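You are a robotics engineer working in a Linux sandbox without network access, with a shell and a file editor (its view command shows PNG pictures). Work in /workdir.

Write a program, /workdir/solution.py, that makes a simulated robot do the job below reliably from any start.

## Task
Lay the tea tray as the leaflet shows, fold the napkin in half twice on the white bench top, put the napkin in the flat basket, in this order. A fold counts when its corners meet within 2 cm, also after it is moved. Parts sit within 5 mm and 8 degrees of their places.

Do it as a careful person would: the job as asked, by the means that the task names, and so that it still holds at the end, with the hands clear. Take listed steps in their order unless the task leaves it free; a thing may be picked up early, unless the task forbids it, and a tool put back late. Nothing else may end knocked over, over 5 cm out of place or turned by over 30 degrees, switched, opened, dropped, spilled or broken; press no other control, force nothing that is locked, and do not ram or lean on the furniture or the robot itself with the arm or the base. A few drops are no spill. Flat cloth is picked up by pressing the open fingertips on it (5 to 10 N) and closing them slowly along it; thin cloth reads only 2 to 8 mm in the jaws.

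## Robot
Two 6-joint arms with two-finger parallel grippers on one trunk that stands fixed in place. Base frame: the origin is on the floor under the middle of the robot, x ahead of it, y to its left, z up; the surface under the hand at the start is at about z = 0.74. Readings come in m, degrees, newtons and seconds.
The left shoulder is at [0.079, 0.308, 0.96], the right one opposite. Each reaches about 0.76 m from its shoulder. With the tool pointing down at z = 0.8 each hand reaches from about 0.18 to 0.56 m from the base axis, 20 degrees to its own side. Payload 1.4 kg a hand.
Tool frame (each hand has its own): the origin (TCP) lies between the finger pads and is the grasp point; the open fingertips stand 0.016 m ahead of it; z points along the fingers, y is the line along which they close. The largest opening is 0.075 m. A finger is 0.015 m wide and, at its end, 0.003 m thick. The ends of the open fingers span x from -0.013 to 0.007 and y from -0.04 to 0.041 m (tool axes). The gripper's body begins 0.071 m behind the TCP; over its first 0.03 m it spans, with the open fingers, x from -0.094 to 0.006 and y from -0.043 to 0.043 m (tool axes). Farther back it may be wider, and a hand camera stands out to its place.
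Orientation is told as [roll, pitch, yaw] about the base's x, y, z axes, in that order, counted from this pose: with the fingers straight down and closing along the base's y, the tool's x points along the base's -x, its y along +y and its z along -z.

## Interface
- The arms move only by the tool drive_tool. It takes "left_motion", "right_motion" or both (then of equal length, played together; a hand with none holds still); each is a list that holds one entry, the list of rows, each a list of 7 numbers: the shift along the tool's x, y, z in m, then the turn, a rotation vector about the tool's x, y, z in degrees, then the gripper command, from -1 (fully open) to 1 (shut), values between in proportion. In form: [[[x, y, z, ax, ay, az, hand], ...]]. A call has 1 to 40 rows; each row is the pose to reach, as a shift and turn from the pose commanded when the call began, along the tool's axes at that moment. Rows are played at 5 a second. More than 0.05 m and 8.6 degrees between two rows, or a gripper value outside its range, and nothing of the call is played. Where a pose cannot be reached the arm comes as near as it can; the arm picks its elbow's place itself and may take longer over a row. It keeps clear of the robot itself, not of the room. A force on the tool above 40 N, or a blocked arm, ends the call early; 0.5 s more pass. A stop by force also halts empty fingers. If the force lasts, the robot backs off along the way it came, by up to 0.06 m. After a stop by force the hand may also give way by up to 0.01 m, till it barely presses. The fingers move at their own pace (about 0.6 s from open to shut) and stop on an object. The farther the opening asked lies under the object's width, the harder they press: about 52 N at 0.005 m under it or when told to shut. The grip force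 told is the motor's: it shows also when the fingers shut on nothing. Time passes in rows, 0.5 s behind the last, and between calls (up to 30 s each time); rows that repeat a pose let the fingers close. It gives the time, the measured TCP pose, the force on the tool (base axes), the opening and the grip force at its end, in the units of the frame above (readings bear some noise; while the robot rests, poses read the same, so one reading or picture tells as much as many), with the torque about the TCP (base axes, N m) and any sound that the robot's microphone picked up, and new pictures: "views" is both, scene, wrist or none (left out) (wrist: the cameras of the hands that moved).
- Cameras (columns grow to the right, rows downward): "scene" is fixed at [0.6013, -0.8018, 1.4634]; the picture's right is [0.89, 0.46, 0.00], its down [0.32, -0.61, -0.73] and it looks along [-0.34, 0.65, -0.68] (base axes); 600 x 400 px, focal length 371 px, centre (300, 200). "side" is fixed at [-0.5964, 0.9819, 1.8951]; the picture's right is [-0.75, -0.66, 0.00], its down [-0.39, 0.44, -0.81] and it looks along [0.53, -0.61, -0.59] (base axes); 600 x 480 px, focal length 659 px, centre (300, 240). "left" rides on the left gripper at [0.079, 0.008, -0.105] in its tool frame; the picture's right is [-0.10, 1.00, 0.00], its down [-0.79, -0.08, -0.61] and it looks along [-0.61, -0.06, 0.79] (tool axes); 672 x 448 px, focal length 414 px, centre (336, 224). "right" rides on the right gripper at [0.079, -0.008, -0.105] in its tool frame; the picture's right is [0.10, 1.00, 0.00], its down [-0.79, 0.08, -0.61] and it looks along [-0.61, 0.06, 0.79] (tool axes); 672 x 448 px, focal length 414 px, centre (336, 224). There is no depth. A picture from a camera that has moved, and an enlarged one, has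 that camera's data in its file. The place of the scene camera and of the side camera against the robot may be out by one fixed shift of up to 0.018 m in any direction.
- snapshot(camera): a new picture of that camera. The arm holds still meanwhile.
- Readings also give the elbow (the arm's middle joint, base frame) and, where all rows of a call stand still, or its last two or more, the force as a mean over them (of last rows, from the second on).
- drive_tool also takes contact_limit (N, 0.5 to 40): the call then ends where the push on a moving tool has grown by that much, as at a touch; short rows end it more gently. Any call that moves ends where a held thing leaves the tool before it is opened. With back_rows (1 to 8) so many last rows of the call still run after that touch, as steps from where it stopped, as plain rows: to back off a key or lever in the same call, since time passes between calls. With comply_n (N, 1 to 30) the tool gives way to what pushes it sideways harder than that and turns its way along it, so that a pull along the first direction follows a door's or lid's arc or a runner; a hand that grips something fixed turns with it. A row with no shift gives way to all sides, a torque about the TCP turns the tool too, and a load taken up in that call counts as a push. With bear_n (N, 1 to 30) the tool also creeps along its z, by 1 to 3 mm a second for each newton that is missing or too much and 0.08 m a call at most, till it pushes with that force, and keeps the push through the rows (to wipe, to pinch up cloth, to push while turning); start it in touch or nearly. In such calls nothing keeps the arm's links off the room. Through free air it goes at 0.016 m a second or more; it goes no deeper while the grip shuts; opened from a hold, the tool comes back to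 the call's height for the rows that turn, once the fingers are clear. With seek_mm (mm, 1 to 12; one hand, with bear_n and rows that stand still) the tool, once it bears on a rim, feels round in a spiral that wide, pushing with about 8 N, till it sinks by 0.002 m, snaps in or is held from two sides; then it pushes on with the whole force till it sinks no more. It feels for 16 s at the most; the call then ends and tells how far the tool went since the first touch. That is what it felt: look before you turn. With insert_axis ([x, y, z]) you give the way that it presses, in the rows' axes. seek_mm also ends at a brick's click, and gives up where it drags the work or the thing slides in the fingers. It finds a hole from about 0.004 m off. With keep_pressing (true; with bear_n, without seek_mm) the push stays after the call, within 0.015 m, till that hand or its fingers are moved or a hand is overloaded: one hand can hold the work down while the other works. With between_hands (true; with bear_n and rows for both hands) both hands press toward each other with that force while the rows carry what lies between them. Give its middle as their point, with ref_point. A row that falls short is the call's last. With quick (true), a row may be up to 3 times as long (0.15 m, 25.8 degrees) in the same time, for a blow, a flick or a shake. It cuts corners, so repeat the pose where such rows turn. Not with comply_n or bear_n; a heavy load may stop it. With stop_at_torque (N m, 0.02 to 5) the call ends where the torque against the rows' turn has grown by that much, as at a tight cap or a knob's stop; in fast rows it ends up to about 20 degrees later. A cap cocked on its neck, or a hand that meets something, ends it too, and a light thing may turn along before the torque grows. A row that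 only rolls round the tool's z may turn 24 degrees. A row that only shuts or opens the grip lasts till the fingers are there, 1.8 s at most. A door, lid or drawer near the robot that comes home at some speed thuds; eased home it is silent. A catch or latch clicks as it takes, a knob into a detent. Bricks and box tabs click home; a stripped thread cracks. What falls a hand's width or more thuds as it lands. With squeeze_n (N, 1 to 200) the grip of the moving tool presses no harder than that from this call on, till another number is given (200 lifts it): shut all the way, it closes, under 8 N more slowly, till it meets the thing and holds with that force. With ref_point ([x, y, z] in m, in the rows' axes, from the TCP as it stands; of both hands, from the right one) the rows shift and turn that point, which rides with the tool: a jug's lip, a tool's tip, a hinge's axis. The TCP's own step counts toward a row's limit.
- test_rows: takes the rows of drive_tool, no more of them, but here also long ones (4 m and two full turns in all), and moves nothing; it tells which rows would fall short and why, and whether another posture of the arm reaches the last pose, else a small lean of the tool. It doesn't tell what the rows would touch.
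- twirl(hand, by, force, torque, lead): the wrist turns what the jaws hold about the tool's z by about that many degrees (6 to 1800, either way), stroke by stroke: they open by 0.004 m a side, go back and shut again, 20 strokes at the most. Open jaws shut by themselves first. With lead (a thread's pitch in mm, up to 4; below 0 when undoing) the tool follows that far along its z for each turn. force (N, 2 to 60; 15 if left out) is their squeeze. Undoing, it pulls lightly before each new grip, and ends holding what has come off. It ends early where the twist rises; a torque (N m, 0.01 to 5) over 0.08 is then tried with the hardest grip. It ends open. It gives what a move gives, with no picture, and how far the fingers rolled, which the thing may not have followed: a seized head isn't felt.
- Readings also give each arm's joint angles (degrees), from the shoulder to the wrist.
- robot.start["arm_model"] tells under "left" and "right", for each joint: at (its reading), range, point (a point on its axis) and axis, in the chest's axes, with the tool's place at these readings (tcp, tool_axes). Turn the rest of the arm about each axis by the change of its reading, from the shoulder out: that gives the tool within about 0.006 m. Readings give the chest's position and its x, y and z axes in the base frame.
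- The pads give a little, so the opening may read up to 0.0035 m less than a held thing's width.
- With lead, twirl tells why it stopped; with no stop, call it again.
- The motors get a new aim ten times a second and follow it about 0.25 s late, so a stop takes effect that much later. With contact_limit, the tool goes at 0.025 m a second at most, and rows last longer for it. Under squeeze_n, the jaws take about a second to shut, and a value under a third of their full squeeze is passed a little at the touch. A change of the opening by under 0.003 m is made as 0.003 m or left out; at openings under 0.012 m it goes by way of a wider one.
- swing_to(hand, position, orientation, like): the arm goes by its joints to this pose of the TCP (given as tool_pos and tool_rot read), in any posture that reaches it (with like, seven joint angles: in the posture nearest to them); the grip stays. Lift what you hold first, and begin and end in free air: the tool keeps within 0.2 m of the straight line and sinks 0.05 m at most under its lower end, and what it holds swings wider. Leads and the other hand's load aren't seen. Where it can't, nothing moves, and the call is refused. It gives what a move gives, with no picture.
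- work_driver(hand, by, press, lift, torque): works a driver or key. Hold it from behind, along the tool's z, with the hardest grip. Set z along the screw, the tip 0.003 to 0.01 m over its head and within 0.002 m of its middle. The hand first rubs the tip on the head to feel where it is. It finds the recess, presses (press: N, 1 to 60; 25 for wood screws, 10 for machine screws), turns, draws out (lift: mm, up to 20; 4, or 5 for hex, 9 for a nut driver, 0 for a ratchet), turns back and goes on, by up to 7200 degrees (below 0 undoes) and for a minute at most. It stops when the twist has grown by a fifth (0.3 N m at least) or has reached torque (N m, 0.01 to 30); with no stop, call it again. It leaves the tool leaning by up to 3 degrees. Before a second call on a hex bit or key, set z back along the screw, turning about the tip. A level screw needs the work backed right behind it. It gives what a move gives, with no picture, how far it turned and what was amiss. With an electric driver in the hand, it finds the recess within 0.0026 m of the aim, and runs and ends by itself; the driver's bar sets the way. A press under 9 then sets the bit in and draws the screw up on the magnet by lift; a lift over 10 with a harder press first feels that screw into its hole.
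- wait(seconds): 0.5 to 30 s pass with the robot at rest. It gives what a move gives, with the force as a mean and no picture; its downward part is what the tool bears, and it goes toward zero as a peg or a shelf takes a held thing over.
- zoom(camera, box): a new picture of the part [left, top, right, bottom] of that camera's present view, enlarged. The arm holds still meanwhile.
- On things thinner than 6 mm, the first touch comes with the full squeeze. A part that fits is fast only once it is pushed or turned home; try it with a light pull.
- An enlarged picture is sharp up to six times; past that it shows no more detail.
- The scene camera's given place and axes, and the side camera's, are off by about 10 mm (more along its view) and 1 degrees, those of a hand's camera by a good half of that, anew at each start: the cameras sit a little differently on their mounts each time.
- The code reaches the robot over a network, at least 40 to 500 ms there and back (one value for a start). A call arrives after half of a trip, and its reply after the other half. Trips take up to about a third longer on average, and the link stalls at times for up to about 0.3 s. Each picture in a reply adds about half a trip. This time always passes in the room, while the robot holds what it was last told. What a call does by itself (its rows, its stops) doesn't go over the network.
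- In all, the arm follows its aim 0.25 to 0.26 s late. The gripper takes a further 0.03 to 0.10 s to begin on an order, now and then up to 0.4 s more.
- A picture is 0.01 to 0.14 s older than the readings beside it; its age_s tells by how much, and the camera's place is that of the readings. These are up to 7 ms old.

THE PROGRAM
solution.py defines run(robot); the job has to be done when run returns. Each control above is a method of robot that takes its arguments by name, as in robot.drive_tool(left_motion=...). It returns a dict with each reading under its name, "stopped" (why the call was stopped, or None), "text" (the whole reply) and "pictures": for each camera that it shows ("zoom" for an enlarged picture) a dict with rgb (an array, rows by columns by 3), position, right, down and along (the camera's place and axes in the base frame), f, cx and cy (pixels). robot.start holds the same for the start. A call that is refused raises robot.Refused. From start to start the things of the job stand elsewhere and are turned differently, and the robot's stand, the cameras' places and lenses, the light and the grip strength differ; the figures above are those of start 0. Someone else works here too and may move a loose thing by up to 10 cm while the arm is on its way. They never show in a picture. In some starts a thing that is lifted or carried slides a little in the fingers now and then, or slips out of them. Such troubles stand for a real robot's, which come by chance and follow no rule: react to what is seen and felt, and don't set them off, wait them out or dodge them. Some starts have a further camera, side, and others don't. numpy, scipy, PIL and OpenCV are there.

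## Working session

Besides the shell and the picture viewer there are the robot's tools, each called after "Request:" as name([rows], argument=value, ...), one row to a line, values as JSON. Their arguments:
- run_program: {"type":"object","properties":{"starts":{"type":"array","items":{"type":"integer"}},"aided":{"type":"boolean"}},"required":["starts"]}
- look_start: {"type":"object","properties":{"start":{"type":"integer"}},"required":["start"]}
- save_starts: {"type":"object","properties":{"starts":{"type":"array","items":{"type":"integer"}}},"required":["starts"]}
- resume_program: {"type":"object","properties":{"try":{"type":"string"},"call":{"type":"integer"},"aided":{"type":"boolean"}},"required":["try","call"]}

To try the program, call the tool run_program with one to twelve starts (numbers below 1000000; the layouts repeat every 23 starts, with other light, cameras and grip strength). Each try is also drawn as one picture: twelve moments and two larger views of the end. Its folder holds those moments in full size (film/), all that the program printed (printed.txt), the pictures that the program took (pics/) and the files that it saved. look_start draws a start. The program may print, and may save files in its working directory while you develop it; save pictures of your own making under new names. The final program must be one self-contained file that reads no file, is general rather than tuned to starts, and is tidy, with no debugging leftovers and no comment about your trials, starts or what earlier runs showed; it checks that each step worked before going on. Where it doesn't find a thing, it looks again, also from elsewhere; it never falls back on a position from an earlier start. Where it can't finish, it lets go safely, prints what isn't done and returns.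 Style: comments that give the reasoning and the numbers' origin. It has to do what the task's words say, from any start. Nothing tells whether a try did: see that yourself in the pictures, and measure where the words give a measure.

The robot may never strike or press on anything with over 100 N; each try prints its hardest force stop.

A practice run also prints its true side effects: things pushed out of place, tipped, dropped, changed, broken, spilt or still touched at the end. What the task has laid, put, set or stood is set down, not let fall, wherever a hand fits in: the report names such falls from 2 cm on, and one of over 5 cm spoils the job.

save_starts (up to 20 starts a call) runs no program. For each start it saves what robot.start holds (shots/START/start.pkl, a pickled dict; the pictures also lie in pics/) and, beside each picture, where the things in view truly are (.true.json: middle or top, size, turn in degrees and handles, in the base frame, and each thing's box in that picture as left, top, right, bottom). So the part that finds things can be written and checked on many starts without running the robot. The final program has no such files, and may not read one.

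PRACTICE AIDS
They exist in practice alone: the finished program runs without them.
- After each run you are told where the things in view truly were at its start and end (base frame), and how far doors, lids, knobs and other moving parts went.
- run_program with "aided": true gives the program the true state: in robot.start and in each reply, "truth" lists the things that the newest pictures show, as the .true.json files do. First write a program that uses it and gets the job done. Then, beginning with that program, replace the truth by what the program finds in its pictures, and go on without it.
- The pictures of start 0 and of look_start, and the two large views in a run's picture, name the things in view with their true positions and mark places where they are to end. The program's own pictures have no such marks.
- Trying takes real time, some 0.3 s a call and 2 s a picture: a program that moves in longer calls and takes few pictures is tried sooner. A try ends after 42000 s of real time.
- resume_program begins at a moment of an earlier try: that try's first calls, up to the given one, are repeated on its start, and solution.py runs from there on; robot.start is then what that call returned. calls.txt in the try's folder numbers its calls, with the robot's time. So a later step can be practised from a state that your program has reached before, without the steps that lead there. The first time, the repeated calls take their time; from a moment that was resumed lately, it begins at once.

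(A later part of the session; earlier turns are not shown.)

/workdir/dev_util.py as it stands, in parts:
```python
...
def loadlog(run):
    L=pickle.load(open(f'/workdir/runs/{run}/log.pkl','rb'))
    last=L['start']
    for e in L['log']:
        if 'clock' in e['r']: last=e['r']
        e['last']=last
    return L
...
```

Request:
run_program(starts=[100,101,102,103,104,105,106,107,108,109,111,112], aided=true)

```text
start 100: the program ran to its end; ended at 738 s after 440 calls; force stops 0; side effects: none; picture: runs/014_start100/film.png
truly, at the start (base frame, m): tea tray middle [0.321, 0.421, 0.748], turned -77.0 degrees; clay teapot middle [0.54, 0.249, 0.773], turned 10.0 degrees; tea tin middle [0.62, 0.45, 0.774], turned -54.0 degrees; small cup middle [0.296, 0.226, 0.768], turned -7.0 degrees; small cup middle [0.508, -0.215, 0.768], turned -23.0 degrees; small cup middle [0.513, -0.429, 0.768], turned -31.0 degrees; tea strainer middle [0.602, -0.327, 0.758], turned 117.0 degrees; teapot lid middle [0.499, -0.301, 0.753], turned -85.0 degrees; napkin middle [0.384, -0.001, 0.74], its own corners [[0.229, 0.158, 0.742], [0.226, -0.145, 0.741], [0.53, -0.153, 0.741], [0.532, 0.149, 0.741]], 100% lying open; white bench top top [0.528, 0.0, 0.74], turned -90.0 degrees; napkin basket top [0.299, -0.322, 0.744], turned -93.0 degrees; flat basket middle [0.299, -0.322, 0.754], turned -93.0 degrees
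truly, at the end (base frame, m): tea tray middle [0.321, 0.421, 0.748], turned -78.0 degrees; clay teapot middle [0.366, 0.454, 0.781], turned -78.0 degrees; tea tin middle [0.385, 0.358, 0.782], turned -78.0 degrees; small cup middle [0.249, 0.48, 0.776], turned 24.0 degrees; small cup middle [0.262, 0.408, 0.776], turned -7.0 degrees; small cup middle [0.281, 0.335, 0.776], turned 27.0 degrees; tea strainer middle [0.35, 0.473, 0.798], turned -139.0 degrees; teapot lid middle [0.351, 0.472, 0.823], turned 6.0 degrees; napkin middle [0.384, -0.001, 0.74], its own corners [[0.229, 0.158, 0.742], [0.226, -0.145, 0.741], [0.53, -0.153, 0.741], [0.532, 0.149, 0.741]], 100% lying open; white bench top top [0.528, 0.0, 0.74], turned -90.0 degrees; napkin basket top [0.299, -0.322, 0.744], turned -93.0 degrees; flat basket middle [0.299, -0.322, 0.754], turned -93.0 degrees
Trying again: the right arm was stopped on its way.

start 101: the program ran to its end; ended at 567 s after 333 calls; force stops 0; side effects: none; picture: runs/014_start101/film.png
truly, at the start (base frame, m): tea tray middle [0.347, 0.134, 0.748], turned -180.0 degrees; clay teapot middle [0.567, 0.177, 0.773], turned 82.0 degrees; tea tin middle [0.476, 0.33, 0.774], turned -168.0 degrees; small cup middle [0.585, 0.003, 0.768], turned -136.0 degrees; small cup middle [0.543, -0.553, 0.768], turned 179.0 degrees; small cup middle [0.573, -0.633, 0.768], turned -79.0 degrees; tea strainer middle [0.587, -0.145, 0.758], turned 49.0 degrees; teapot lid middle [0.605, -0.311, 0.753], turned -73.0 degrees; napkin middle [0.384, -0.151, 0.74], its own corners [[0.229, 0.008, 0.742], [0.226, -0.295, 0.741], [0.53, -0.303, 0.741], [0.532, -0.001, 0.741]], 100% lying open; white bench top top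 [0.528, -0.15, 0.74], turned -90.0 degrees; napkin basket top [0.306, -0.435, 0.744], turned -92.0 degrees; flat basket middle [0.306, -0.435, 0.754], turned -92.0 degrees
truly, at the end (base frame, m): tea tray middle [0.347, 0.134, 0.748], turned -180.0 degrees; clay teapot middle [0.371, 0.085, 0.781], turned 179.0 degrees; tea tin middle [0.476, 0.33, 0.774], turned -168.0 degrees; small cup middle [0.585, 0.003, 0.768], turned -136.0 degrees; small cup middle [0.543, -0.553, 0.768], turned 179.0 degrees; small cup middle [0.573, -0.633, 0.768], turned -79.0 degrees; tea strainer middle [0.39, 0.1, 0.798], turned 64.0 degrees; teapot lid middle [0.389, 0.099, 0.823], turned -44.0 degrees; napkin middle [0.384, -0.151, 0.74], its own corners [[0.229, 0.008, 0.742], [0.226, -0.295, 0.741], [0.53, -0.303, 0.741], [0.532, -0.001, 0.741]], 100% lying open; white bench top top [0.528, -0.15, 0.74], turned -90.0 degrees; napkin basket top [0.306, -0.435, 0.744], turned -92.0 degrees; flat basket middle [0.306, -0.435, 0.754], turned -92.0 degrees
Trying again: the right arm was stopped on its way.
Trying again: the right arm was stopped on its way.
Trying again: the right arm was stopped on its way.
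Trying again: the right arm was stopped on its way.
Trying again: the right arm was stopped on its way.
Trying again: the right arm was stopped on its way.
Trying again: the right arm was stopped on its way.
GAVE UP the lid is not to be seen

start 102: the program ran to its end; ended at 664 s after 414 calls; force stops 0; side effects: none; picture: runs/014_start102/film.png
truly, at the start (base frame, m): tea tray middle [0.298, 0.346, 0.748], turned -91.0 degrees; clay teapot middle [0.528, 0.232, 0.773], turned -14.0 degrees; tea tin middle [0.709, 0.344, 0.774], turned 104.0 degrees; small cup middle [0.481, 0.455, 0.768], turned 46.0 degrees; small cup middle [0.549, -0.198, 0.768], turned 107.0 degrees; small cup middle [0.663, -0.268, 0.768], turned 169.0 degrees; tea strainer middle [0.456, -0.194, 0.758], turned 5.0 degrees; teapot lid middle [0.569, -0.456, 0.753], turned -9.0 degrees; napkin middle [0.384, -0.001, 0.74], its own corners [[0.229, 0.158, 0.742], [0.226, -0.145, 0.741], [0.53, -0.153, 0.741], [0.532, 0.149, 0.741]], 100% lying open; white bench top top [0.528, 0.0, 0.74], turned -90.0 degrees; napkin basket top [0.29, -0.309, 0.744], turned -86.0 degrees; flat basket middle [0.29, -0.309, 0.754], turned -86.0 degrees
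truly, at the end (base frame, m): tea tray middle [0.298, 0.346, 0.748], turned -91.0 degrees; clay teapot middle [0.348, 0.367, 0.781], turned -91.0 degrees; tea tin middle [0.347, 0.269, 0.782], turned -90.0 degrees; small cup middle [0.481, 0.455, 0.768], turned 46.0 degrees; small cup middle [0.549, -0.198, 0.768], turned 107.0 degrees; small cup middle [0.663, -0.268, 0.768], turned 169.0 degrees; tea strainer middle [0.336, 0.391, 0.798], turned 91.0 degrees; teapot lid middle [0.337, 0.391, 0.823], turned 38.0 degrees; napkin middle [0.384, -0.001, 0.74], its own corners [[0.229, 0.158, 0.742], [0.226, -0.145, 0.741], [0.53, -0.153, 0.741], [0.532, 0.149, 0.741]], 100% lying open; white bench top top [0.528, 0.0, 0.74], turned -90.0 degrees; napkin basket top [0.29, -0.309, 0.744], turned -86.0 degrees; flat basket middle [0.29, -0.309, 0.754], turned -86.0 degrees
Trying again: the lid has gone.
Trying again: the left arm was stopped on its way.
Trying again: the left arm does not reach that far.
Trying again: too little of the rings in view.
Trying again: no clear way for the tin.
GAVE UP the tin could not be put in its place

start 103: the program ran to its end; ended at 745 s after 419 calls; force stops 0; side effects: none; picture: runs/014_start103/film.png
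truly, at the start (base frame, m): tea tray middle [0.373, 0.486, 0.748], turned 86.0 degrees; clay teapot middle [0.55, 0.246, 0.773], turned -9.0 degrees; tea tin middle [0.592, 0.383, 0.774], turned -148.0 degrees; small cup middle [0.625, 0.484, 0.768], turned -12.0 degrees; small cup middle [0.697, -0.273, 0.768], turned 96.0 degrees; small cup middle [0.554, -0.358, 0.768], turned 58.0 degrees; tea strainer middle [0.546, -0.449, 0.758], turned 82.0 degrees; teapot lid middle [0.456, -0.282, 0.753], turned -28.0 degrees; napkin middle [0.384, -0.001, 0.74], its own corners [[0.229, 0.158, 0.742], [0.226, -0.145, 0.741], [0.53, -0.153, 0.741], [0.532, 0.149, 0.741]], 100% lying open; white bench top top [0.528, 0.0, 0.74], turned -90.0 degrees; napkin basket top [0.283, -0.289, 0.744], turned -91.0 degrees; flat basket middle [0.283, -0.289, 0.754], turned -91.0 degrees
truly, at the end (base frame, m): tea tray middle [0.373, 0.486, 0.748], turned 86.0 degrees; clay teapot middle [0.325, 0.467, 0.781], turned 86.0 degrees; tea tin middle [0.541, 0.372, 0.774], turned -148.0 degrees; small cup middle [0.625, 0.484, 0.768], turned -12.0 degrees; small cup middle [0.697, -0.273, 0.768], turned 96.0 degrees; small cup middle [0.554, -0.358, 0.768], turned 58.0 degrees; tea strainer middle [0.339, 0.445, 0.798], turned 126.0 degrees; teapot lid middle [0.338, 0.444, 0.823], turned 32.0 degrees; napkin middle [0.384, -0.001, 0.74], its own corners [[0.229, 0.158, 0.742], [0.226, -0.145, 0.741], [0.53, -0.153, 0.741], [0.532, 0.149, 0.741]], 100% lying open; white bench top top [0.528, 0.0, 0.74], turned -90.0 degrees; napkin basket top [0.283, -0.289, 0.744], turned -91.0 degrees; flat basket middle [0.283, -0.289, 0.754], turned -91.0 degrees; leaflet middle [0.745,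 0.088, 0.873], turned -92.0 degrees
Trying again: the strainer has gone.
Trying again: the left arm was stopped on its way.
Trying again: the left arm was stopped on its way.
Trying again: the left arm was stopped on its way.
Trying again: no clear way for the tin.
Trying again: the left arm was stopped on its way.
Trying again: the left arm was stopped on its way.
Trying again: no clear way for the tin.
Trying again: no clear way for the tin.
GAVE UP the tin could not be put in its place

start 104: the program ran to its end; ended at 887 s after 596 calls; force stops 0; side effects: none; picture: runs/014_start104/film.png
truly, at the start (base frame, m): tea tray middle [0.365, 0.238, 0.748], turned -81.0 degrees; clay teapot middle [0.57, 0.172, 0.773], turned 180.0 degrees; tea tin middle [0.597, 0.432, 0.774], turned -125.0 degrees; small cup middle [0.55, 0.331, 0.768], turned -114.0 degrees; small cup middle [0.576, -0.349, 0.768], turned -113.0 degrees; small cup middle [0.656, -0.444, 0.768], turned 93.0 degrees; tea strainer middle [0.517, -0.475, 0.758], turned -150.0 degrees; teapot lid middle [0.565, -0.259, 0.753], turned 2.0 degrees; napkin middle [0.369, -0.112, 0.74], its own corners [[0.206, 0.038, 0.742], [0.219, -0.264, 0.741], [0.523, -0.256, 0.741], [0.509, 0.046, 0.741]], 100% lying open; white bench top top [0.528, -0.1, 0.74], turned -90.0 degrees; napkin basket top [0.294, -0.393, 0.744], turned -85.0 degrees; flat basket middle [0.294, -0.393, 0.754], turned -85.0 degrees
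truly, at the end (base frame, m): tea tray middle [0.365, 0.238, 0.748], turned -81.0 degrees; clay teapot middle [0.412, 0.268, 0.781], turned -81.0 degrees; tea tin middle [0.427, 0.171, 0.782], turned -81.0 degrees; small cup middle [0.294, 0.302, 0.776], turned -114.0 degrees; small cup middle [0.31, 0.229, 0.776], turned 118.0 degrees; small cup middle [0.32, 0.153, 0.776], turned 153.0 degrees; tea strainer middle [0.394, 0.289, 0.798], turned -119.0 degrees; teapot lid middle [0.394, 0.289, 0.823], turned 1.0 degrees; napkin middle [0.369, -0.112, 0.74], its own corners [[0.206, 0.038, 0.742], [0.219, -0.264, 0.741], [0.523, -0.256, 0.741], [0.509, 0.046, 0.741]], 100% lying open; white bench top top [0.528, -0.1, 0.74], turned -90.0 degrees; napkin basket top [0.294, -0.393, 0.744], turned -85.0 degrees; flat basket middle [0.294, -0.393, 0.754], turned -85.0 degrees
Trying again: the teapot has gone.
Trying again: too little of the rings in view.
Trying again: the right arm was stopped on its way.
Trying again: the landmark does not fit.

start 105: the program ran to its end; ended at 91 s after 44 calls; force stops 0; side effects: none; picture: runs/014_start105/film.png
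truly, at the start (base frame, m): tea tray middle [0.285, 0.334, 0.748], turned -90.0 degrees; clay teapot middle [0.498, 0.224, 0.773], turned 4.0 degrees; tea tin middle [0.527, 0.441, 0.774], turned -97.0 degrees; small cup middle [0.546, 0.371, 0.768], turned -89.0 degrees; small cup middle [0.686, -0.429, 0.768], turned 159.0 degrees; small cup middle [0.523, -0.35, 0.768], turned 60.0 degrees; tea strainer middle [0.575, -0.151, 0.758], turned 57.0 degrees; teapot lid middle [0.462, -0.488, 0.753], turned -173.0 degrees; napkin middle [0.371, -0.015, 0.74], its own corners [[0.213, 0.141, 0.742], [0.216, -0.162, 0.741], [0.52, -0.165, 0.741], [0.517, 0.138, 0.741]], 100% lying open; white bench top top [0.528, 0.0, 0.74], turned -90.0 degrees; napkin basket top [0.294, -0.296, 0.744], turned -89.0 degrees; flat basket middle [0.294, -0.296, 0.754], turned -89.0 degrees
truly, at the end (base frame, m): tea tray middle [0.285, 0.334, 0.748], turned -90.0 degrees; clay teapot middle [0.498, 0.224, 0.773], turned 4.0 degrees; tea tin middle [0.527, 0.441, 0.774], turned -97.0 degrees; small cup middle [0.546, 0.371, 0.768], turned -89.0 degrees; small cup middle [0.686, -0.429, 0.768], turned 159.0 degrees; small cup middle [0.523, -0.35, 0.768], turned 60.0 degrees; tea strainer middle [0.575, -0.151, 0.758], turned 57.0 degrees; teapot lid middle [0.462, -0.488, 0.753], turned -173.0 degrees; napkin middle [0.371, -0.015, 0.74], its own corners [[0.213, 0.141, 0.742], [0.216, -0.162, 0.741], [0.52, -0.165, 0.741], [0.517, 0.138, 0.741]], 100% lying open; white bench top top [0.528, 0.0, 0.74], turned -90.0 degrees; napkin basket top [0.294, -0.296, 0.744], turned -89.0 degrees; flat basket middle [0.294, -0.296, 0.754], turned -89.0 degrees
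GAVE UP the right arm was stopped on its way

start 106: the program ran to its end; ended at 219 s after 127 calls; force stops 2, the hardest at 40 N; side effects: none; picture: runs/014_start106/film.png
truly, at the start (base frame, m): tea tray middle [0.327, 0.254, 0.748], turned -98.0 degrees; clay teapot middle [0.534, 0.193, 0.773], turned -96.0 degrees; tea tin middle [0.606, 0.333, 0.774], turned -168.0 degrees; small cup middle [0.394, 0.486, 0.768], turned 21.0 degrees; small cup middle [0.506, -0.361, 0.768], turned -55.0 degrees; small cup middle [0.464, -0.528, 0.768], turned -45.0 degrees; tea strainer middle [0.67, -0.364, 0.758], turned -23.0 degrees; teapot lid middle [0.582, -0.125, 0.753], turned 14.0 degrees; napkin middle [0.363, -0.049, 0.74], its own corners [[0.215, 0.117, 0.742], [0.198, -0.185, 0.741], [0.501, -0.208, 0.741], [0.518, 0.094, 0.741]], 100% lying open; white bench top top [0.528, -0.05, 0.74], turned -90.0 degrees; napkin basket top [0.325, -0.329, 0.744], turned -83.0 degrees; flat basket middle [0.325, -0.329, 0.754], turned -83.0 degrees
truly, at the end (base frame, m): tea tray middle [0.326, 0.254, 0.748], turned -98.0 degrees; clay teapot middle [0.378, 0.272, 0.781], turned -98.0 degrees; tea tin middle [0.606, 0.333, 0.774], turned -168.0 degrees; small cup middle [0.394, 0.486, 0.768], turned 21.0 degrees; small cup middle [0.506, -0.361, 0.768], turned -55.0 degrees; small cup middle [0.464, -0.528, 0.768], turned -45.0 degrees; tea strainer middle [0.67, -0.364, 0.758], turned -23.0 degrees; teapot lid middle [0.582, -0.125, 0.753], turned 14.0 degrees; napkin middle [0.363, -0.049, 0.74], its own corners [[0.215, 0.117, 0.742], [0.198, -0.185, 0.741], [0.501, -0.208, 0.741], [0.518, 0.094, 0.741]], 100% lying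 open; white bench top top [0.528, -0.05, 0.74], turned -90.0 degrees; napkin basket top [0.325, -0.329, 0.744], turned -83.0 degrees; flat basket middle [0.325, -0.329, 0.754], turned -83.0 degrees; leaflet middle [0.761, -0.023, 0.873], turned -88.0 degrees
Trying again: the right arm was stopped on its way.
GAVE UP the right arm was stopped on its way

start 107: the program ran to its end; ended at 268 s after 159 calls; force stops 1, the hardest at 40 N; side effects: none; picture: runs/014_start107/film.png
truly, at the start (base frame, m): tea tray middle [0.349, 0.373, 0.748], turned -93.0 degrees; clay teapot middle [0.548, 0.276, 0.773], turned -7.0 degrees; tea tin middle [0.653, 0.472, 0.774], turned 126.0 degrees; small cup middle [0.346, 0.564, 0.768], turned 90.0 degrees; small cup middle [0.549, -0.23, 0.768], turned -78.0 degrees; small cup middle [0.615, -0.383, 0.768], turned 76.0 degrees; tea strainer middle [0.5, -0.408, 0.758], turned 124.0 degrees; teapot lid middle [0.671, -0.177, 0.753], turned -76.0 degrees; napkin middle [0.48, 0.044, 0.74], its own corners [[0.323, 0.2, 0.742], [0.324, -0.102, 0.741], [0.628, -0.106, 0.741], [0.627, 0.195, 0.741]], 100% lying open; white bench top top [0.578, 0.05, 0.74], turned -90.0 degrees; napkin basket top [0.351, -0.223, 0.744], turned -84.0 degrees; flat basket middle [0.351, -0.223, 0.754], turned -84.0 degrees
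truly, at the end (base frame, m): tea tray middle [0.349, 0.373, 0.748], turned -93.0 degrees; clay teapot middle [0.401, 0.393, 0.781], turned -93.0 degrees; tea tin middle [0.653, 0.472, 0.774], turned 126.0 degrees; small cup middle [0.346, 0.564, 0.768], turned 90.0 degrees; small cup middle [0.549, -0.23, 0.768], turned -78.0 degrees; small cup middle [0.615, -0.383, 0.768], turned 76.0 degrees; tea strainer middle [0.389, 0.416, 0.798], turned -116.0 degrees; teapot lid middle [0.671, -0.177, 0.753], turned -76.0 degrees; napkin middle [0.48, 0.044, 0.74], its own corners [[0.323, 0.2, 0.742], [0.324, -0.102, 0.741], [0.628, -0.106, 0.741], [0.627, 0.195, 0.741]], 100% lying open; white bench top top [0.578, 0.05, 0.74], turned -90.0 degrees; napkin basket top [0.351, -0.223, 0.744], turned -84.0 degrees; flat basket middle [0.351, -0.223, 0.754], turned -84.0 degrees; leaflet middle [0.764, 0.103, 0.873], turned -96.0 degrees
Trying again: the right arm was stopped on its way.
GAVE UP the right arm was stopped on its way

start 108: the program ran to its end; ended at 680 s after 409 calls; force stops 0; side effects: none; picture: runs/014_start108/film.png
truly, at the start (base frame, m): tea tray middle [0.301, 0.243, 0.748], turned -93.0 degrees; clay teapot middle [0.504, 0.232, 0.773], turned -14.0 degrees; tea tin middle [0.486, 0.484, 0.774], turned 78.0 degrees; small cup middle [0.471, 0.403, 0.768], turned 0.0 degrees; small cup middle [0.513, -0.262, 0.768], turned -95.0 degrees; small cup middle [0.579, -0.177, 0.768], turned 157.0 degrees; tea strainer middle [0.474, -0.385, 0.758], turned -111.0 degrees; teapot lid middle [0.582, -0.354, 0.753], turned 156.0 degrees; napkin middle [0.384, -0.051, 0.74], its own corners [[0.229, 0.108, 0.742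], [0.226, -0.195, 0.741], [0.53, -0.203, 0.741], [0.532, 0.099, 0.741]], 100% lying open; white bench top top [0.528, -0.05, 0.74], turned -90.0 degrees; napkin basket top [0.287, -0.361, 0.744], turned -91.0 degrees; flat basket middle [0.287, -0.361, 0.754], turned -91.0 degrees
truly, at the end (base frame, m): tea tray middle [0.301, 0.243, 0.748], turned -93.0 degrees; clay teapot middle [0.353, 0.261, 0.781], turned -93.0 degrees; tea tin middle [0.347, 0.167, 0.782], turned -93.0 degrees; small cup middle [0.471, 0.403, 0.768], turned 0.0 degrees; small cup middle [0.513, -0.262, 0.768], turned -95.0 degrees; small cup middle [0.579, -0.177, 0.768], turned 157.0 degrees; tea strainer middle [0.339, 0.283, 0.798], turned -38.0 degrees; teapot lid middle [0.34, 0.282, 0.823], turned 111.0 degrees; napkin middle [0.384, -0.051, 0.74], its own corners [[0.229, 0.108, 0.742], [0.226, -0.195, 0.741], [0.53, -0.203, 0.741], [0.532, 0.099, 0.741]], 100% lying open; white bench top top [0.528, -0.05, 0.74], turned -90.0 degrees; napkin basket top [0.287, -0.361, 0.744], turned -91.0 degrees; flat basket middle [0.287, -0.361, 0.754], turned -91.0 degrees
Trying again: the left arm does not reach that far.
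Trying again: no clear way for the tin.
Trying again: the landmark does not fit.
GAVE UP the tin could not be put in its place

start 109: the program ran to its end; ended at 535 s after 374 calls; force stops 0; side effects: none; picture: runs/014_start109/film.png
truly, at the start (base frame, m): tea tray middle [0.338, 0.159, 0.748], turned -89.0 degrees; clay teapot middle [0.54, 0.09, 0.773], turned -6.0 degrees; tea tin middle [0.569, 0.233, 0.774], turned 167.0 degrees; small cup middle [0.62, 0.362, 0.768], turned -169.0 degrees; small cup middle [0.561, -0.378, 0.768], turned 162.0 degrees; small cup middle [0.576, -0.536, 0.768], turned -111.0 degrees; tea strainer middle [0.627, -0.142, 0.758], turned 85.0 degrees; teapot lid middle [0.714, -0.371, 0.753], turned 5.0 degrees; napkin middle [0.385, -0.148, 0.74], its own corners [[0.231, 0.011, 0.742], [0.226, -0.291, 0.741], [0.53, -0.301, 0.741], [0.534, 0.001, 0.741]], 100% lying open; white bench top top [0.578, -0.15, 0.74], turned -90.0 degrees; napkin basket top [0.359, -0.46, 0.744], turned -91.0 degrees; flat basket middle [0.359, -0.46, 0.754], turned -91.0 degrees
truly, at the end (base frame, m): tea tray middle [0.338, 0.159, 0.748], turned -89.0 degrees; clay teapot middle [0.386, 0.184, 0.781], turned -90.0 degrees; tea tin middle [0.39, 0.084, 0.782], turned -89.0 degrees; small cup middle [0.28, 0.232, 0.776], turned 146.0 degrees; small cup middle [0.278, 0.16, 0.776], turned -138.0 degrees; small cup middle [0.279, 0.083, 0.776], turned -20.0 degrees; tea strainer middle [0.374, 0.206, 0.798], turned 149.0 degrees; teapot lid middle [0.375, 0.206, 0.823], turned 124.0 degrees; napkin middle [0.385, -0.148, 0.74], its own corners [[0.231, 0.011, 0.742], [0.226, -0.291, 0.741], [0.53, -0.301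, 0.741], [0.534, 0.001, 0.741]], 100% lying open; white bench top top [0.578, -0.15, 0.74], turned -90.0 degrees; napkin basket top [0.359, -0.46, 0.744], turned -91.0 degrees; flat basket middle [0.359, -0.46, 0.754], turned -91.0 degrees
Trying again: the left arm was stopped on its way.
Trying again: the right arm was stopped on its way.
Trying again: the landmark does not fit.

start 111: the program ran to its end; ended at 706 s after 430 calls; force stops 0; side effects: none; picture: runs/014_start111/film.png
truly, at the start (base frame, m): tea tray middle [0.363, 0.283, 0.748], turned -90.0 degrees; clay teapot middle [0.565, 0.188, 0.773], turned 3.0 degrees; tea tin middle [0.764, 0.268, 0.774], turned -118.0 degrees; small cup middle [0.487, 0.484, 0.768], turned 100.0 degrees; small cup middle [0.535, -0.304, 0.768], turned -117.0 degrees; small cup middle [0.53, -0.396, 0.768], turned -152.0 degrees; tea strainer middle [0.714, -0.318, 0.758], turned -98.0 degrees; teapot lid middle [0.741, -0.41, 0.753], turned -84.0 degrees; napkin middle [0.45, -0.064, 0.74], its own corners [[0.304, 0.103, 0.742], [0.284, -0.198, 0.741], [0.587, -0.225, 0.741], [0.607, 0.077, 0.741]], 100% lying open; white bench top top [0.578, -0.05, 0.74], turned -90.0 degrees; napkin basket top [0.342, -0.336, 0.744], turned -84.0 degrees; flat basket middle [0.342, -0.336, 0.754], turned -84.0 degrees
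truly, at the end (base frame, m): tea tray middle [0.363, 0.283, 0.748], turned -90.0 degrees; clay teapot middle [0.412, 0.307, 0.781], turned -90.0 degrees; tea tin middle [0.412, 0.208, 0.782], turned -89.0 degrees; small cup middle [0.487, 0.484, 0.768], turned 100.0 degrees; small cup middle [0.535, -0.304, 0.768], turned -117.0 degrees; small cup middle [0.53, -0.396, 0.768], turned -152.0 degrees; tea strainer middle [0.4, 0.328, 0.798], turned -25.0 degrees; teapot lid middle [0.4, 0.327, 0.823], turned -9.0 degrees; napkin middle [0.45, -0.064, 0.74], its own corners [[0.304, 0.103, 0.742], [0.284, -0.198, 0.741], [0.587, -0.225, 0.741], [0.607, 0.077, 0.741]], 100% lying open; white bench top top [0.578, -0.05, 0.74], turned -90.0 degrees; napkin basket top [0.342, -0.336, 0.744], turned -84.0 degrees; flat basket middle [0.342, -0.336, 0.754], turned -84.0 degrees
Trying again: the right arm was stopped on its way.
Trying again: the right arm was stopped on its way.
Trying again: the right arm was stopped on its way.
Trying again: the left arm was stopped on its way.
Trying again: the left arm was stopped on its way.
Trying again: the left arm was stopped on its way.
Trying again: no clear way for the tin.
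GAVE UP the tin could not be put in its place

start 112: the program ran to its end; ended at 621 s after 389 calls; force stops 0; side effects: none; picture: runs/014_start112/film.png
truly, at the start (base frame, m): tea tray middle [0.319, 0.146, 0.748], turned -95.0 degrees; clay teapot middle [0.534, 0.163, 0.773], turned 176.0 degrees; tea tin middle [0.436, 0.324, 0.774], turned -13.0 degrees; small cup middle [0.615, 0.332, 0.768], turned -129.0 degrees; small cup middle [0.578, -0.316, 0.768], turned 22.0 degrees; small cup middle [0.478, -0.533, 0.768], turned 161.0 degrees; tea strainer middle [0.479, -0.415, 0.758], turned -75.0 degrees; teapot lid middle [0.579, -0.586, 0.753], turned -72.0 degrees; napkin middle [0.457, -0.143, 0.74], its own corners [[0.295, 0.008, 0.742], [0.306, -0.293, 0.741], [0.608, -0.289, 0.741], [0.599, 0.012, 0.741]], 100% lying open; white bench top top [0.528, -0.15, 0.74], turned -90.0 degrees; napkin basket top [0.32, -0.442, 0.744], turned -91.0 degrees; flat basket middle [0.32, -0.442, 0.754], turned -91.0 degrees
truly, at the end (base frame, m): tea tray middle [0.319, 0.147, 0.748], turned -95.0 degrees; clay teapot middle [0.371, 0.165, 0.781], turned -95.0 degrees; tea tin middle [0.362, 0.069, 0.782], turned -96.0 degrees; small cup middle [0.615, 0.332, 0.768], turned -129.0 degrees; small cup middle [0.578, -0.316, 0.768], turned 22.0 degrees; small cup middle [0.478, -0.533, 0.768], turned 161.0 degrees; tea strainer middle [0.357, 0.188, 0.798], turned -14.0 degrees; teapot lid middle [0.358, 0.188, 0.823], turned -13.0 degrees; napkin middle [0.457, -0.143, 0.74], its own corners [[0.295, 0.008, 0.742], [0.306, -0.293, 0.741], [0.608, -0.289, 0.741], [0.599, 0.012, 0.741]], 100% lying open; white bench top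 top [0.528, -0.15, 0.74], turned -90.0 degrees; napkin basket top [0.32, -0.442, 0.744], turned -91.0 degrees; flat basket middle [0.32, -0.442, 0.754], turned -91.0 degrees; leaflet middle [0.739, -0.093, 0.873], turned -89.0 degrees
Trying again: the right arm was stopped on its way.
Trying again: no clear way for the tin.
GAVE UP the tin could not be put in its place
```

```bash
cd /workdir && cat > stops.py <<'E'
import sys,glob
from dev_util import *
for run in sorted(glob.glob(f'runs/{sys.argv[1]}*')):
    L=loadlog(run[5:]); print('==',run[5:])
    for e in L['log']:
        r=e['r']
        if r.get('stopped') or 'out of reach' in r.get('text',''):
            h='left' if 'left_motion' in e['args'] else 'right'
            ex=[l for l in r['text'].split('\n') if not l.startswith(('left_','right_','chest','clock','left joints','right joints','truth'))]
            print(' ',e['n'],e['tag'],h[0],len(e['args'].get(h+'_motion',[[]])[0]),e['args'].get('contact_limit',''),r[h+'_tool_pos'],[int(x) for x in r[h+'_joint angles']],r[h+'_force'],' '.join(ex)[:int(sys.argv[2]) if len(sys.argv)>2 else 170])
E
python3 stops.py 014
```

```text
== 014_start100
  92 strainer r 6 14 [0.5941, -0.3253, 0.803] [-2, 64, 0, 46, 52, 90, -3] [5.4, 0.4, 0.3] stopped in row 4 (right hand): the force on the tool changed by as much as was asked; the commanded pose now lies on the row's line, as far along as the tool got
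== 014_start101
  149 lid r 6 14 [0.596, -0.3104, 0.7824] [-1, 70, 0, 38, 56, 89, 0] [-6.7, -0.1, -0.5] stopped in row 5 (right hand): the force on the tool changed by as much as was asked; the commanded pose now lies on the row's line, as far along as the tool got
  166 lid r 6 14 [0.5973, -0.3118, 0.7911] [-1, 70, 0, 36, 58, 89, 0] [1.2, -1.0, -0.1] stopped in row 4 (right hand): the force on the tool changed by as much as was asked; the commanded pose now lies on the row's line, as far along as the tool got
  184 lid r 6 14 [0.5957, -0.3133, 0.7947] [-1, 68, 0, 38, 57, 89, 0] [4.9, 1.0, -0.3] stopped in row 3 (right hand): the force on the tool changed by as much as was asked; the commanded pose now lies on the row's line, as far along as the tool got
  202 lid r 6 14 [0.5916, -0.3125, 0.8012] [-1, 67, 0, 40, 58, 89, 0] [3.6, -0.3, -1.2] stopped in row 2 (right hand): the force on the tool changed by as much as was asked; the commanded pose now lies on the row's line, as far along as the tool got
  220 lid r 6 14 [0.5953, -0.3133, 0.8005] [-1, 68, 0, 38, 58, 89, 0] [-1.9, 0.2, -1.0] stopped in row 2 (right hand): the force on the tool changed by as much as was asked; the commanded pose now lies on the row's line, as far along as the tool got
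  238 lid r 6 14 [0.5989, -0.311, 0.7923] [-1, 71, 0, 34, 59, 89, 0] [-5.4, -0.2, -0.6] stopped in row 5 (right hand): the force on the tool changed by as much as was asked; the commanded pose now lies on the row's line, as far along as the tool got
  274 lid r 2 14 [0.3903, 0.0979, 0.8508] [50, 60, 0, 43, 63, 94, 20] [-0.6, -1.9, 0.4] stopped in row 2 (right hand): the force on the tool changed by as much as was asked; the commanded pose now lies on the row's line, as far along as the tool got
  279 lid r 16 8 [0.3887, 0.0964, 0.8505] [50, 59, 0, 44, 63, 94, 20] [-2.9, -3.1, -0.3] stopped in row 2 (right hand): the force on the tool changed by as much as was asked; the commanded pose now lies on the row's line, as far along as the tool got
== 014_start102
  213 tin l 6 14 [0.6972, 0.3379, 0.8045] [-3, 67, 0, 47, 23, 90, 1] [6.7, 0.3, -1.3] stopped in row 5 (left hand): the force on the tool changed by as much as was asked; the commanded pose now lies on the row's line, as far along as the tool got
  263 tin l 9 8 [0.343, 0.2706, 0.808] [16, 17, 0, 127, 33, 93, -66] [-0.8, 0.2, 0.5] stopped in row 9 (left hand): the force on the tool changed by as much as was asked; the commanded pose now lies on the row's line, as far along as the tool got
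  402 tin l 9 8 [0.3445, 0.2719, 0.8113] [16, 15, 0, 129, 33, 93, -82] [-0.3, -0.1, 0.4] stopped in row 8 (left hand): the force on the tool changed by as much as was asked; the commanded pose now lies on the row's line, as far along as the tool got
== 014_start103
  265 tin l 6 14 [0.5842, 0.3804, 0.8247] [-9, 62, 0, 44, 56, 87, -4] [5.4, 1.5, -0.3] stopped in row 2 (left hand): the force on the tool changed by as much as was asked; the commanded pose now lies on the row's line, as far along as the tool got
  281 tin l 6 14 [0.5865, 0.384, 0.8206] [-9, 64, 0, 40, 59, 83, -22] [6.2, 1.0, 0.2] stopped in row 3 (left hand): the force on the tool changed by as much as was asked; the commanded pose now lies on the row's line, as far along as the tool got
  298 tin l 6 14 [0.583, 0.3845, 0.825] [-9, 63, 0, 41, 60, 83, -22] [0.1, -0.1, -0.2] stopped in row 3 (left hand): the force on the tool changed by as much as was asked; the commanded pose now lies on the row's line, as far along as the tool got
  323 tin l 6 8 [0.5864, 0.3823, 0.8156] [-9, 66, 0, 37, 61, 83, -21] [-8.9, -1.2, -0.9] stopped in row 2 (left hand): the force on the tool changed by as much as was asked; the commanded pose now lies on the row's line, as far along as the tool got
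  342 tin l 6 14 [0.5762, 0.3824, 0.815] [-9, 60, 0, 50, 53, 82, -22] [0.6, 0.7, -1.3] stopped in row 5 (left hand): the force on the tool changed by as much as was asked; the commanded pose now lies on the row's line, as far along as the tool got
  360 tin l 6 14 [0.5739, 0.3826, 0.8227] [-9, 58, 0, 52, 53, 83, -22] [-0.1, 0.3, -0.3] stopped in row 4 (left hand): the force on the tool changed by as much as was asked; the commanded pose now lies on the row's line, as far along as the tool got
  384 tin l 6 8 [0.5739, 0.3808, 0.8145] [-9, 62, 0, 47, 57, 83, -21] [-9.5, -1.8, -2.1] stopped in row 3 (left hand): the force on the tool changed by as much as was asked; the commanded pose now lies on the row's line, as far along as the tool got
  407 tin l 6 8 [0.5528, 0.3769, 0.8103] [-8, 66, 0, 40, 66, 88, -6] [-2.0, -0.6, -0.9] stopped in row 1 (left hand): the force on the tool changed by as much as was asked; the commanded pose now lies on the row's line, as far along as the tool got
== 014_start104
  442 cup r 6 14 [0.6401, -0.439, 0.811] [-12, 60, 0, 57, 27, 93, 0] [4.8, -0.2, -0.1] stopped in row 4 (right hand): the force on the tool changed by as much as was asked; the commanded pose now lies on the row's line, as far along as the tool got
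== 014_start105
  43 survey r 14  [0.1856, -0.3016, 0.9391] [0, -27, 0, 134, 68, 88, -7] [-1.0, -0.7, 0.0] right hand out of reach, approached as far as the arm can: row 6 (row 6: the arm would meet the robot's body; short by 0.003 m and 1.0 degrees)
== 014_start106
  116 strainer r 13  [0.5941, -0.4026, 0.8845] [-10, 61, 0, 33, 65, 83, -28] [5.0, -1.3, 0.4] stops so far: 1, the hardest at 40 N stopped in row 5 (right hand): the force on the tool passed its limit at 40 N (the readings are from after the stop); the commanded p
  126 strainer r 13  [0.6001, -0.4246, 0.8922] [-12, 61, 0, 32, 65, 81, -40] [14.0, -3.1, 0.7] stops so far: 2, the hardest at 40 N stopped in row 3 (right hand): the force on the tool passed its limit at 40 N (the readings are from after the stop); the commanded p
== 014_start107
  148 lid r 6 14 [0.6478, -0.1768, 0.8026] [12, 62, 0, 55, 27, 94, 7] [7.0, 1.8, -0.3] stopped in row 3 (right hand): the force on the tool changed by as much as was asked; the commanded pose now lies on the row's line, as far along as the tool got
  158 lid r 16  [0.5594, -0.1059, 0.8576] [22, 67, 0, 26, 73, 103, 48] [-3.6, -1.7, -4.5] stops so far: 1, the hardest at 40 N stopped in row 16 (right hand): the force on the tool passed its limit at 40 N (the readings are from after the stop); the commanded 
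== 014_start108
  239 tin l 8 8 [0.3479, 0.1626, 0.8074] [29, 21, 0, 119, 34, 84, -65] [-0.7, 0.4, 0.5] stopped in row 8 (left hand): the force on the tool changed by as much as was asked; the commanded pose now lies on the row's line, as far along as the tool got
  370 tin l 9 8 [0.3448, 0.1611, 0.8102] [34, 21, 0, 121, 36, 91, -82] [0.0, 0.5, 0.1] stopped in row 9 (left hand): the force on the tool changed by as much as was asked; the commanded pose now lies on the row's line, as far along as the tool got
  397 tin l 8 8 [0.3455, 0.1632, 0.8051] [26, 28, 0, 110, 39, 91, 0] [0.6, -0.5, 0.4] stopped in row 8 (left hand): the force on the tool changed by as much as was asked; the commanded pose now lies on the row's line, as far along as the tool got
== 014_start109
  227 cup l 6 14 [0.6144, 0.366, 0.7923] [-7, 61, 0, 54, 39, 85, -5] [6.0, 1.4, -0.8] stopped in row 6 (left hand): the force on the tool changed by as much as was asked; the commanded pose now lies on the row's line, as far along as the tool got
  300 cup r 6 14 [0.5655, -0.5323, 0.8009] [-25, 63, 0, 48, 46, 85, -8] [3.7, -2.8, 0.3] stopped in row 4 (right hand): the force on the tool changed by as much as was asked; the commanded pose now lies on the row's line, as far along as the tool got
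== 014_start111
  102 strainer r 6 14 [0.621, -0.2961, 0.7858] [0, 62, 0, 54, 37, 89, 1] [5.2, -0.8, -0.8] stopped in row 6 (right hand): the force on the tool changed by as much as was asked; the commanded pose now lies on the row's line, as far along as the tool got
  172 lid r 6 14 [0.7068, -0.418, 0.7922] [-15, 69, 0, 53, 7, 66, -18] [5.5, -2.0, -0.7] stopped in row 2 (right hand): the force on the tool changed by as much as was asked; the commanded pose now lies on the row's line, as far along as the tool got
  190 lid r 6 14 [0.7059, -0.4196, 0.7852] [-15, 70, 0, 52, 8, 66, -18] [9.7, -2.9, -3.1] stopped in row 2 (right hand): the force on the tool changed by as much as was asked; the commanded pose now lies on the row's line, as far along as the tool got
  260 tin l 6 14 [0.7344, 0.2669, 0.81] [2, 65, 0, 60, -4, 86, -2] [3.8, 0.3, -0.9] stopped in row 2 (left hand): the force on the tool changed by as much as was asked; the commanded pose now lies on the row's line, as far along as the tool got
  278 tin l 6 14 [0.7372, 0.2713, 0.8126] [0, 66, 0, 57, -2, 79, -7] [8.5, -0.9, -1.4] stopped in row 2 (left hand): the force on the tool changed by as much as was asked; the commanded pose now lies on the row's line, as far along as the tool got
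  296 tin l 6 14 [0.7366, 0.271, 0.8126] [0, 66, 0, 58, -3, 79, -7] [5.4, -0.1, -0.7] stopped in row 2 (left hand): the force on the tool changed by as much as was asked; the commanded pose now lies on the row's line, as far along as the tool got
  418 tin l 8 8 [0.4122, 0.2078, 0.8084] [22, 30, 0, 107, 42, 92, -87] [-0.5, -0.3, -0.3] stopped in row 8 (left hand): the force on the tool changed by as much as was asked; the commanded pose now lies on the row's line, as far along as the tool got
== 014_start112
  120 lid r 6 14 [0.5624, -0.5842, 0.8016] [-29, 68, 0, 39, 47, 89, 0] [4.8, -3.2, 0.1] stopped in row 3 (right hand): the force on the tool changed by as much as was asked; the commanded pose now lies on the row's line, as far along as the tool got
  291 tin l 8 8 [0.3653, 0.0699, 0.809] [43, 38, 0, 92, 51, 90, -66] [1.1, -1.9, 1.0] stopped in row 8 (left hand): the force on the tool changed by as much as was asked; the commanded pose now lies on the row's line, as far along as the tool got
```

```bash
cd /workdir && grep -n "" runs/014_start102/trace.txt | cut -d: -f2- | sed -n '1,140p' | cut -c1-110 | awk '{printf "%s; ", $0} /CHECK/ {print ""}'
```

```text
54 leaflet 0.5296369 [0.624,0.01,0.74]; 54 HOP teapot left True 1.0 [0.334,0.391,0.748] [(61, 0), (-17, 0)]; 57 look teapot 0.89 [-2.7,1.7,0.2]; 61 look teapot 0.86 [1.5,1.5,1.4]; 64 grip teapot 0.0579 [-0.6,0.4,-0.1]; 66 load 0.78 [-0.1,-0.2,-0.3] [0.6,0.4,0.1]; 68 load 0.96 [-0.8,-0.5,0.8] [-0.2,0.8,-0.2]; 68 ring [2.5,-0.,-0.6]; 72 load 0.96 [0.7,-0.2,-0.] [0.,-0.1,0.1]; 72 ring [2.,-1.2,-1.5]; 76 before [0.3,-0.4,10.7]; 80 down [0.7,-0.1,2.7] [1.2,-0.4,1.6]; 83 ring [2.3,-0.,-1.]; 83 CHECK teapot 0.93 [0.1,-0.4,3.2] 0.5 0.3; 
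83 HOP strainer right False 0.5 [0.29,-0.04,0.74] [(15, 0), (45, 0)]; 86 look strainer 0.92 [1.6,1.6,-2.2]; 88 look strainer 0.94 [0.1,0.7,-0.2]; 93 grip strainer 0.057 [-1.7,-0.6,-2.8]; 95 load 0.95 [-0.9,0.2,0.6] [-0.1,-0.1,0.]; 97 load 0.96 [0.7,1.6,-0.3] [0.3,-0.4,0.]; 100 before [-0.1,0.,9.4]; 104 down [1.,1.5,1.7] [-0.3,0.2,0.5]; 106 HOP strainer left True 0.7 [0.334,0.391,0.782] [(-61, 0), (-1, 0)]; 109 look strainer 0.91 [-2.2,-7.3,5.3]; 113 look strainer 0.94 [-0.4,-0.8,0.1]; 116 grip strainer 0.0576 [-1.2,0.6,-3.5]; 118 load 0.97 [0.9,-0.3,-1.4] [-0.6,-0.8,0.]; 120 load 0.86 [2.3,-0.4,-0.7] [-0.3,-1.3,-0.]; 120 host 0.98 [2.7,0.4,-1.]; 125 load 0.85 [-0.3,0.2,0.7] [0.1,0.6,-0.]; 125 host 0.98 [2.9,-0.3,-1.]; 129 before [-0.8,-0.,39.1]; 132 down [-0.5,-0.1,8.4] [-2.2,-0.2,1.3]; 135 host 0.92 [2.4,-1.,-0.2]; 135 CHECK strainer 0.99 [0.4,0.4,-0.2] 0.8 0.0; 
135 HOP lid right False 2.4 [0.29,-0.04,0.74] [(-16, 16), (29, 16)]; 138 look lid 1.0 [1.,2.4,-3.6]; 142 look lid 0.0 [0.,0.,0.]; 152 HOP lid right False 1.2 [0.29,-0.04,0.74] [(75, 0), (75, 0)]; 154 look lid 0.9 [-0.8,5.,-2.3]; 158 look lid 0.89 [0.6,-0.6,0.5]; 162 grip lid 0.0147 [-0.9,1.1,-2.]; 164 load 1.0 [0.,0.3,-0.8] [-0.7,0.2,-0.]; 166 load 0.87 [1.4,0.9,0.8] [1.7,-0.8,-0.]; 170 before [-0.1,0.1,10.7]; 174 down [0.1,0.5,0.1] [-0.5,-0.3,3.9]; 176 HOP lid left True 1.1 [0.334,0.391,0.812] [(-61, 0), (-16, 0)]; 179 look lid 0.98 [-4.2,-8.3,5.9]; 181 look lid 0.95 [0.3,-0.6,0.2]; 186 grip lid 0.0147 [-0.9,0.8,-1.5]; 188 load 1.0 [0.4,0.,0.3] [-1.3,-0.8,0.]; 190 load 0.77 [-0.2,-0.4,0.2] [-0.3,0.1,0.]; 190 host 0.92 [3.,0.3,-1.1]; 195 load 0.94 [0.2,0.3,-0.3] [-0.2,0.4,0.]; 195 host 0.86 [2.5,-0.2,-1.4]; 199 before [0.8,0.6,12.6]; 203 down [1.5,-0.3,1.7] [-2.5,-0.6,0.8]; 206 host 0.95 [2.6,-1.6,-0.2]; 206 CHECK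 lid 0.89 [2.4,0.7,-0.5] 2.2 0.0; 
206 HOP tin left False 3.1 [0.5,0.32,0.74] [(-1, 40), (-1, 40)]; 208 look tin 0.88 [-5.6,-6.3,-0.9]; 212 look tin 0.91 [-0.7,1.2,0.7]; 224 HOP tin left False 3.1 [0.5,0.32,0.74] [(0, 40), (0, 40)]; 226 look tin 0.86 [-3.1,-2.2,1.1]; 228 look tin 0.88 [-0.4,-0.1,-1.5]; 233 grip tin 0.0441 [2.8,-1.3,4.6]; 235 load 0.96 [-0.5,-1.,2.5] [0.,0.4,-0.]; 237 load 0.83 [1.1,-1.5,-3.] [-0.9,0.5,0.]; 241 before [-1.1,-0.7,9.2]; 245 down [-1.8,-0.8,-0.1] [-1.9,1.,2.3]; 247 HOP tin left True 1.1 [0.345,0.271,0.748] [(85, 0), (-91, 0)]; 249 look tin 0.7 [2.3,6.3,-1.6]; 252 look tin 0.7 [-0.2,-1.,1.5]; 257 grip tin 0.0444 [0.3,-0.3,-0.6]; 259 load 0.63 [1.,-2.2,1.8] [0.4,-0.4,-0.]; 261 load 0.9 [0.9,0.6,0.2] [0.6,-0.6,-0.]; 261 ring [-0.1,-1.7,5.1]; 275 HOP tin left True 1.1 [0.345,0.271,0.748] [(-31, 0), (-121, 0)]; 277 look tin 0.82 [-1.1,-2.3,2.]; 279 look tin 0.92 [-0.4,-0.,-0.3]; 282 grip tin 0.0441 [-0.6,0.4,-0.4]; 284 load 0.94 [1.,-0.2,-0.2] [0.2,-0.2,0.]; 286 load 0.93 [0.7,-0.4,-0.2] [0.1,-0.,0.]; 286 ring [0.5,-3.,5.2]; 291 load 0.92 [0.7,-0.6,0.4] [0.1,-0.2,-0.]; 291 ring [-0.2,-2.4,5.9]; 295 before [0.1,0.4,8.7]; 299 down [-0.3,0.5,0.1] [4.4,-1.2,-0.5]; 312 HOP tin left True 1.1 [0.345,0.271,0.748] [(-31, 0), (-121, 0)]; 314 look tin 0.71 [-2.,-2.6,2.7]; 316 look tin 0.93 [-0.1,-0.7,-1.]; 321 grip tin 0.0441 [-1.6,0.3,1.1]; 323 load 0.89 [0.8,-0.1,-0.1] [0.4,-0.4,0.]; 325 load 0.92 [0.3,-0.3,0.1] [0.2,-0.1,-0.]; 325 ring [0.4,-1.1,2.6]; 330 load 0.95 [0.2,-0.3,0.1] [0.,0.1,0.]; 330 ring [0.9,-0.8,3.7]; 334 before [1.1,-0.3,10.2]; 338 down [0.4,-0.2,-0.1] [-4.1,0.6,0.9]; 341 ring [0.1,-0.2,6.2]; 341 CHECK tin 0.94 [0.1,0.5,-2.] 0.9 36.1; 
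341 HOP tin left True 0.7 [0.345,0.271,0.748] [(-68, 0), (-32, 0)]; 343 look tin 0.73 [0.6,-4.1,3.5]; 346 look tin 0.84 [-0.1,-0.1,-0.3]; 348 grip tin 0.0444 [-0.8,-0.3,-2.2]; 350 load 0.88 [0.3,0.2,-0.2] [-0.1,-0.3,0.]; 352 load 0.86 [0.,-0.,0.2] [0.1,-0.,-0.]; 352 ring [-0.1,-1.8,5.1]; 357 load 0.94 [1.2,-0.5,0.4] [0.1,0.1,0.]; 357 ring [-0.,-1.5,1.8]; 359 before [-0.5,0.2,9.6]; 361 down [-0.1,0.4,0.1] [0.7,-0.6,1.2]; 364 ring [0.,-2.5,2.9]; 364 CHECK tin 0.94 [-0.3,2.5,-1.] 2.1 63.8; 
364 HOP tin left True 0.8 [0.345,0.271,0.748] [(-95, 0), (-32, 0)]; 366 look tin 0.82 [0.2,-4.2,2.9]; 368 look tin 0.88 [-0.2,0.,-0.6]; 370 grip tin 0.0444 [-0.4,0.8,-1.]; 372 load 0.86 [0.6,-0.7,-1.] [-0.3,-0.2,0.]; 374 load 0.89 [0.1,1.,0.1] [0.,-0.1,-0.]; 374 ring [-0.5,-1.5,3.6]; 378 load 0.9 [0.3,0.6,0.2] [0.3,0.2,0.]; 378 ring [-0.6,-2.4,3.]; 381 before [0.1,0.5,10.5]; 385 down [1.4,0.4,0.9] [-0.6,-0.3,0.8]; 388 ring [-0.6,-3.1,2.6]; 388 CHECK tin 0.86 [1.9,1.7,-1.2] 1.6 71.7; 
388 HOP tin left True 0.8 [0.345,0.271,0.748] [(-103, 0), (-32, 0)]; 390 look tin 0.82 [-0.9,-3.7,2.]; 393 look tin 0.9 [-0.4,-1.,0.5]; 398 grip tin 0.0441 [-0.6,0.,0.2]; 400 load 0.94 [0.8,-0.8,-0.4] [-0.6,-0.2,0.]; 
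```

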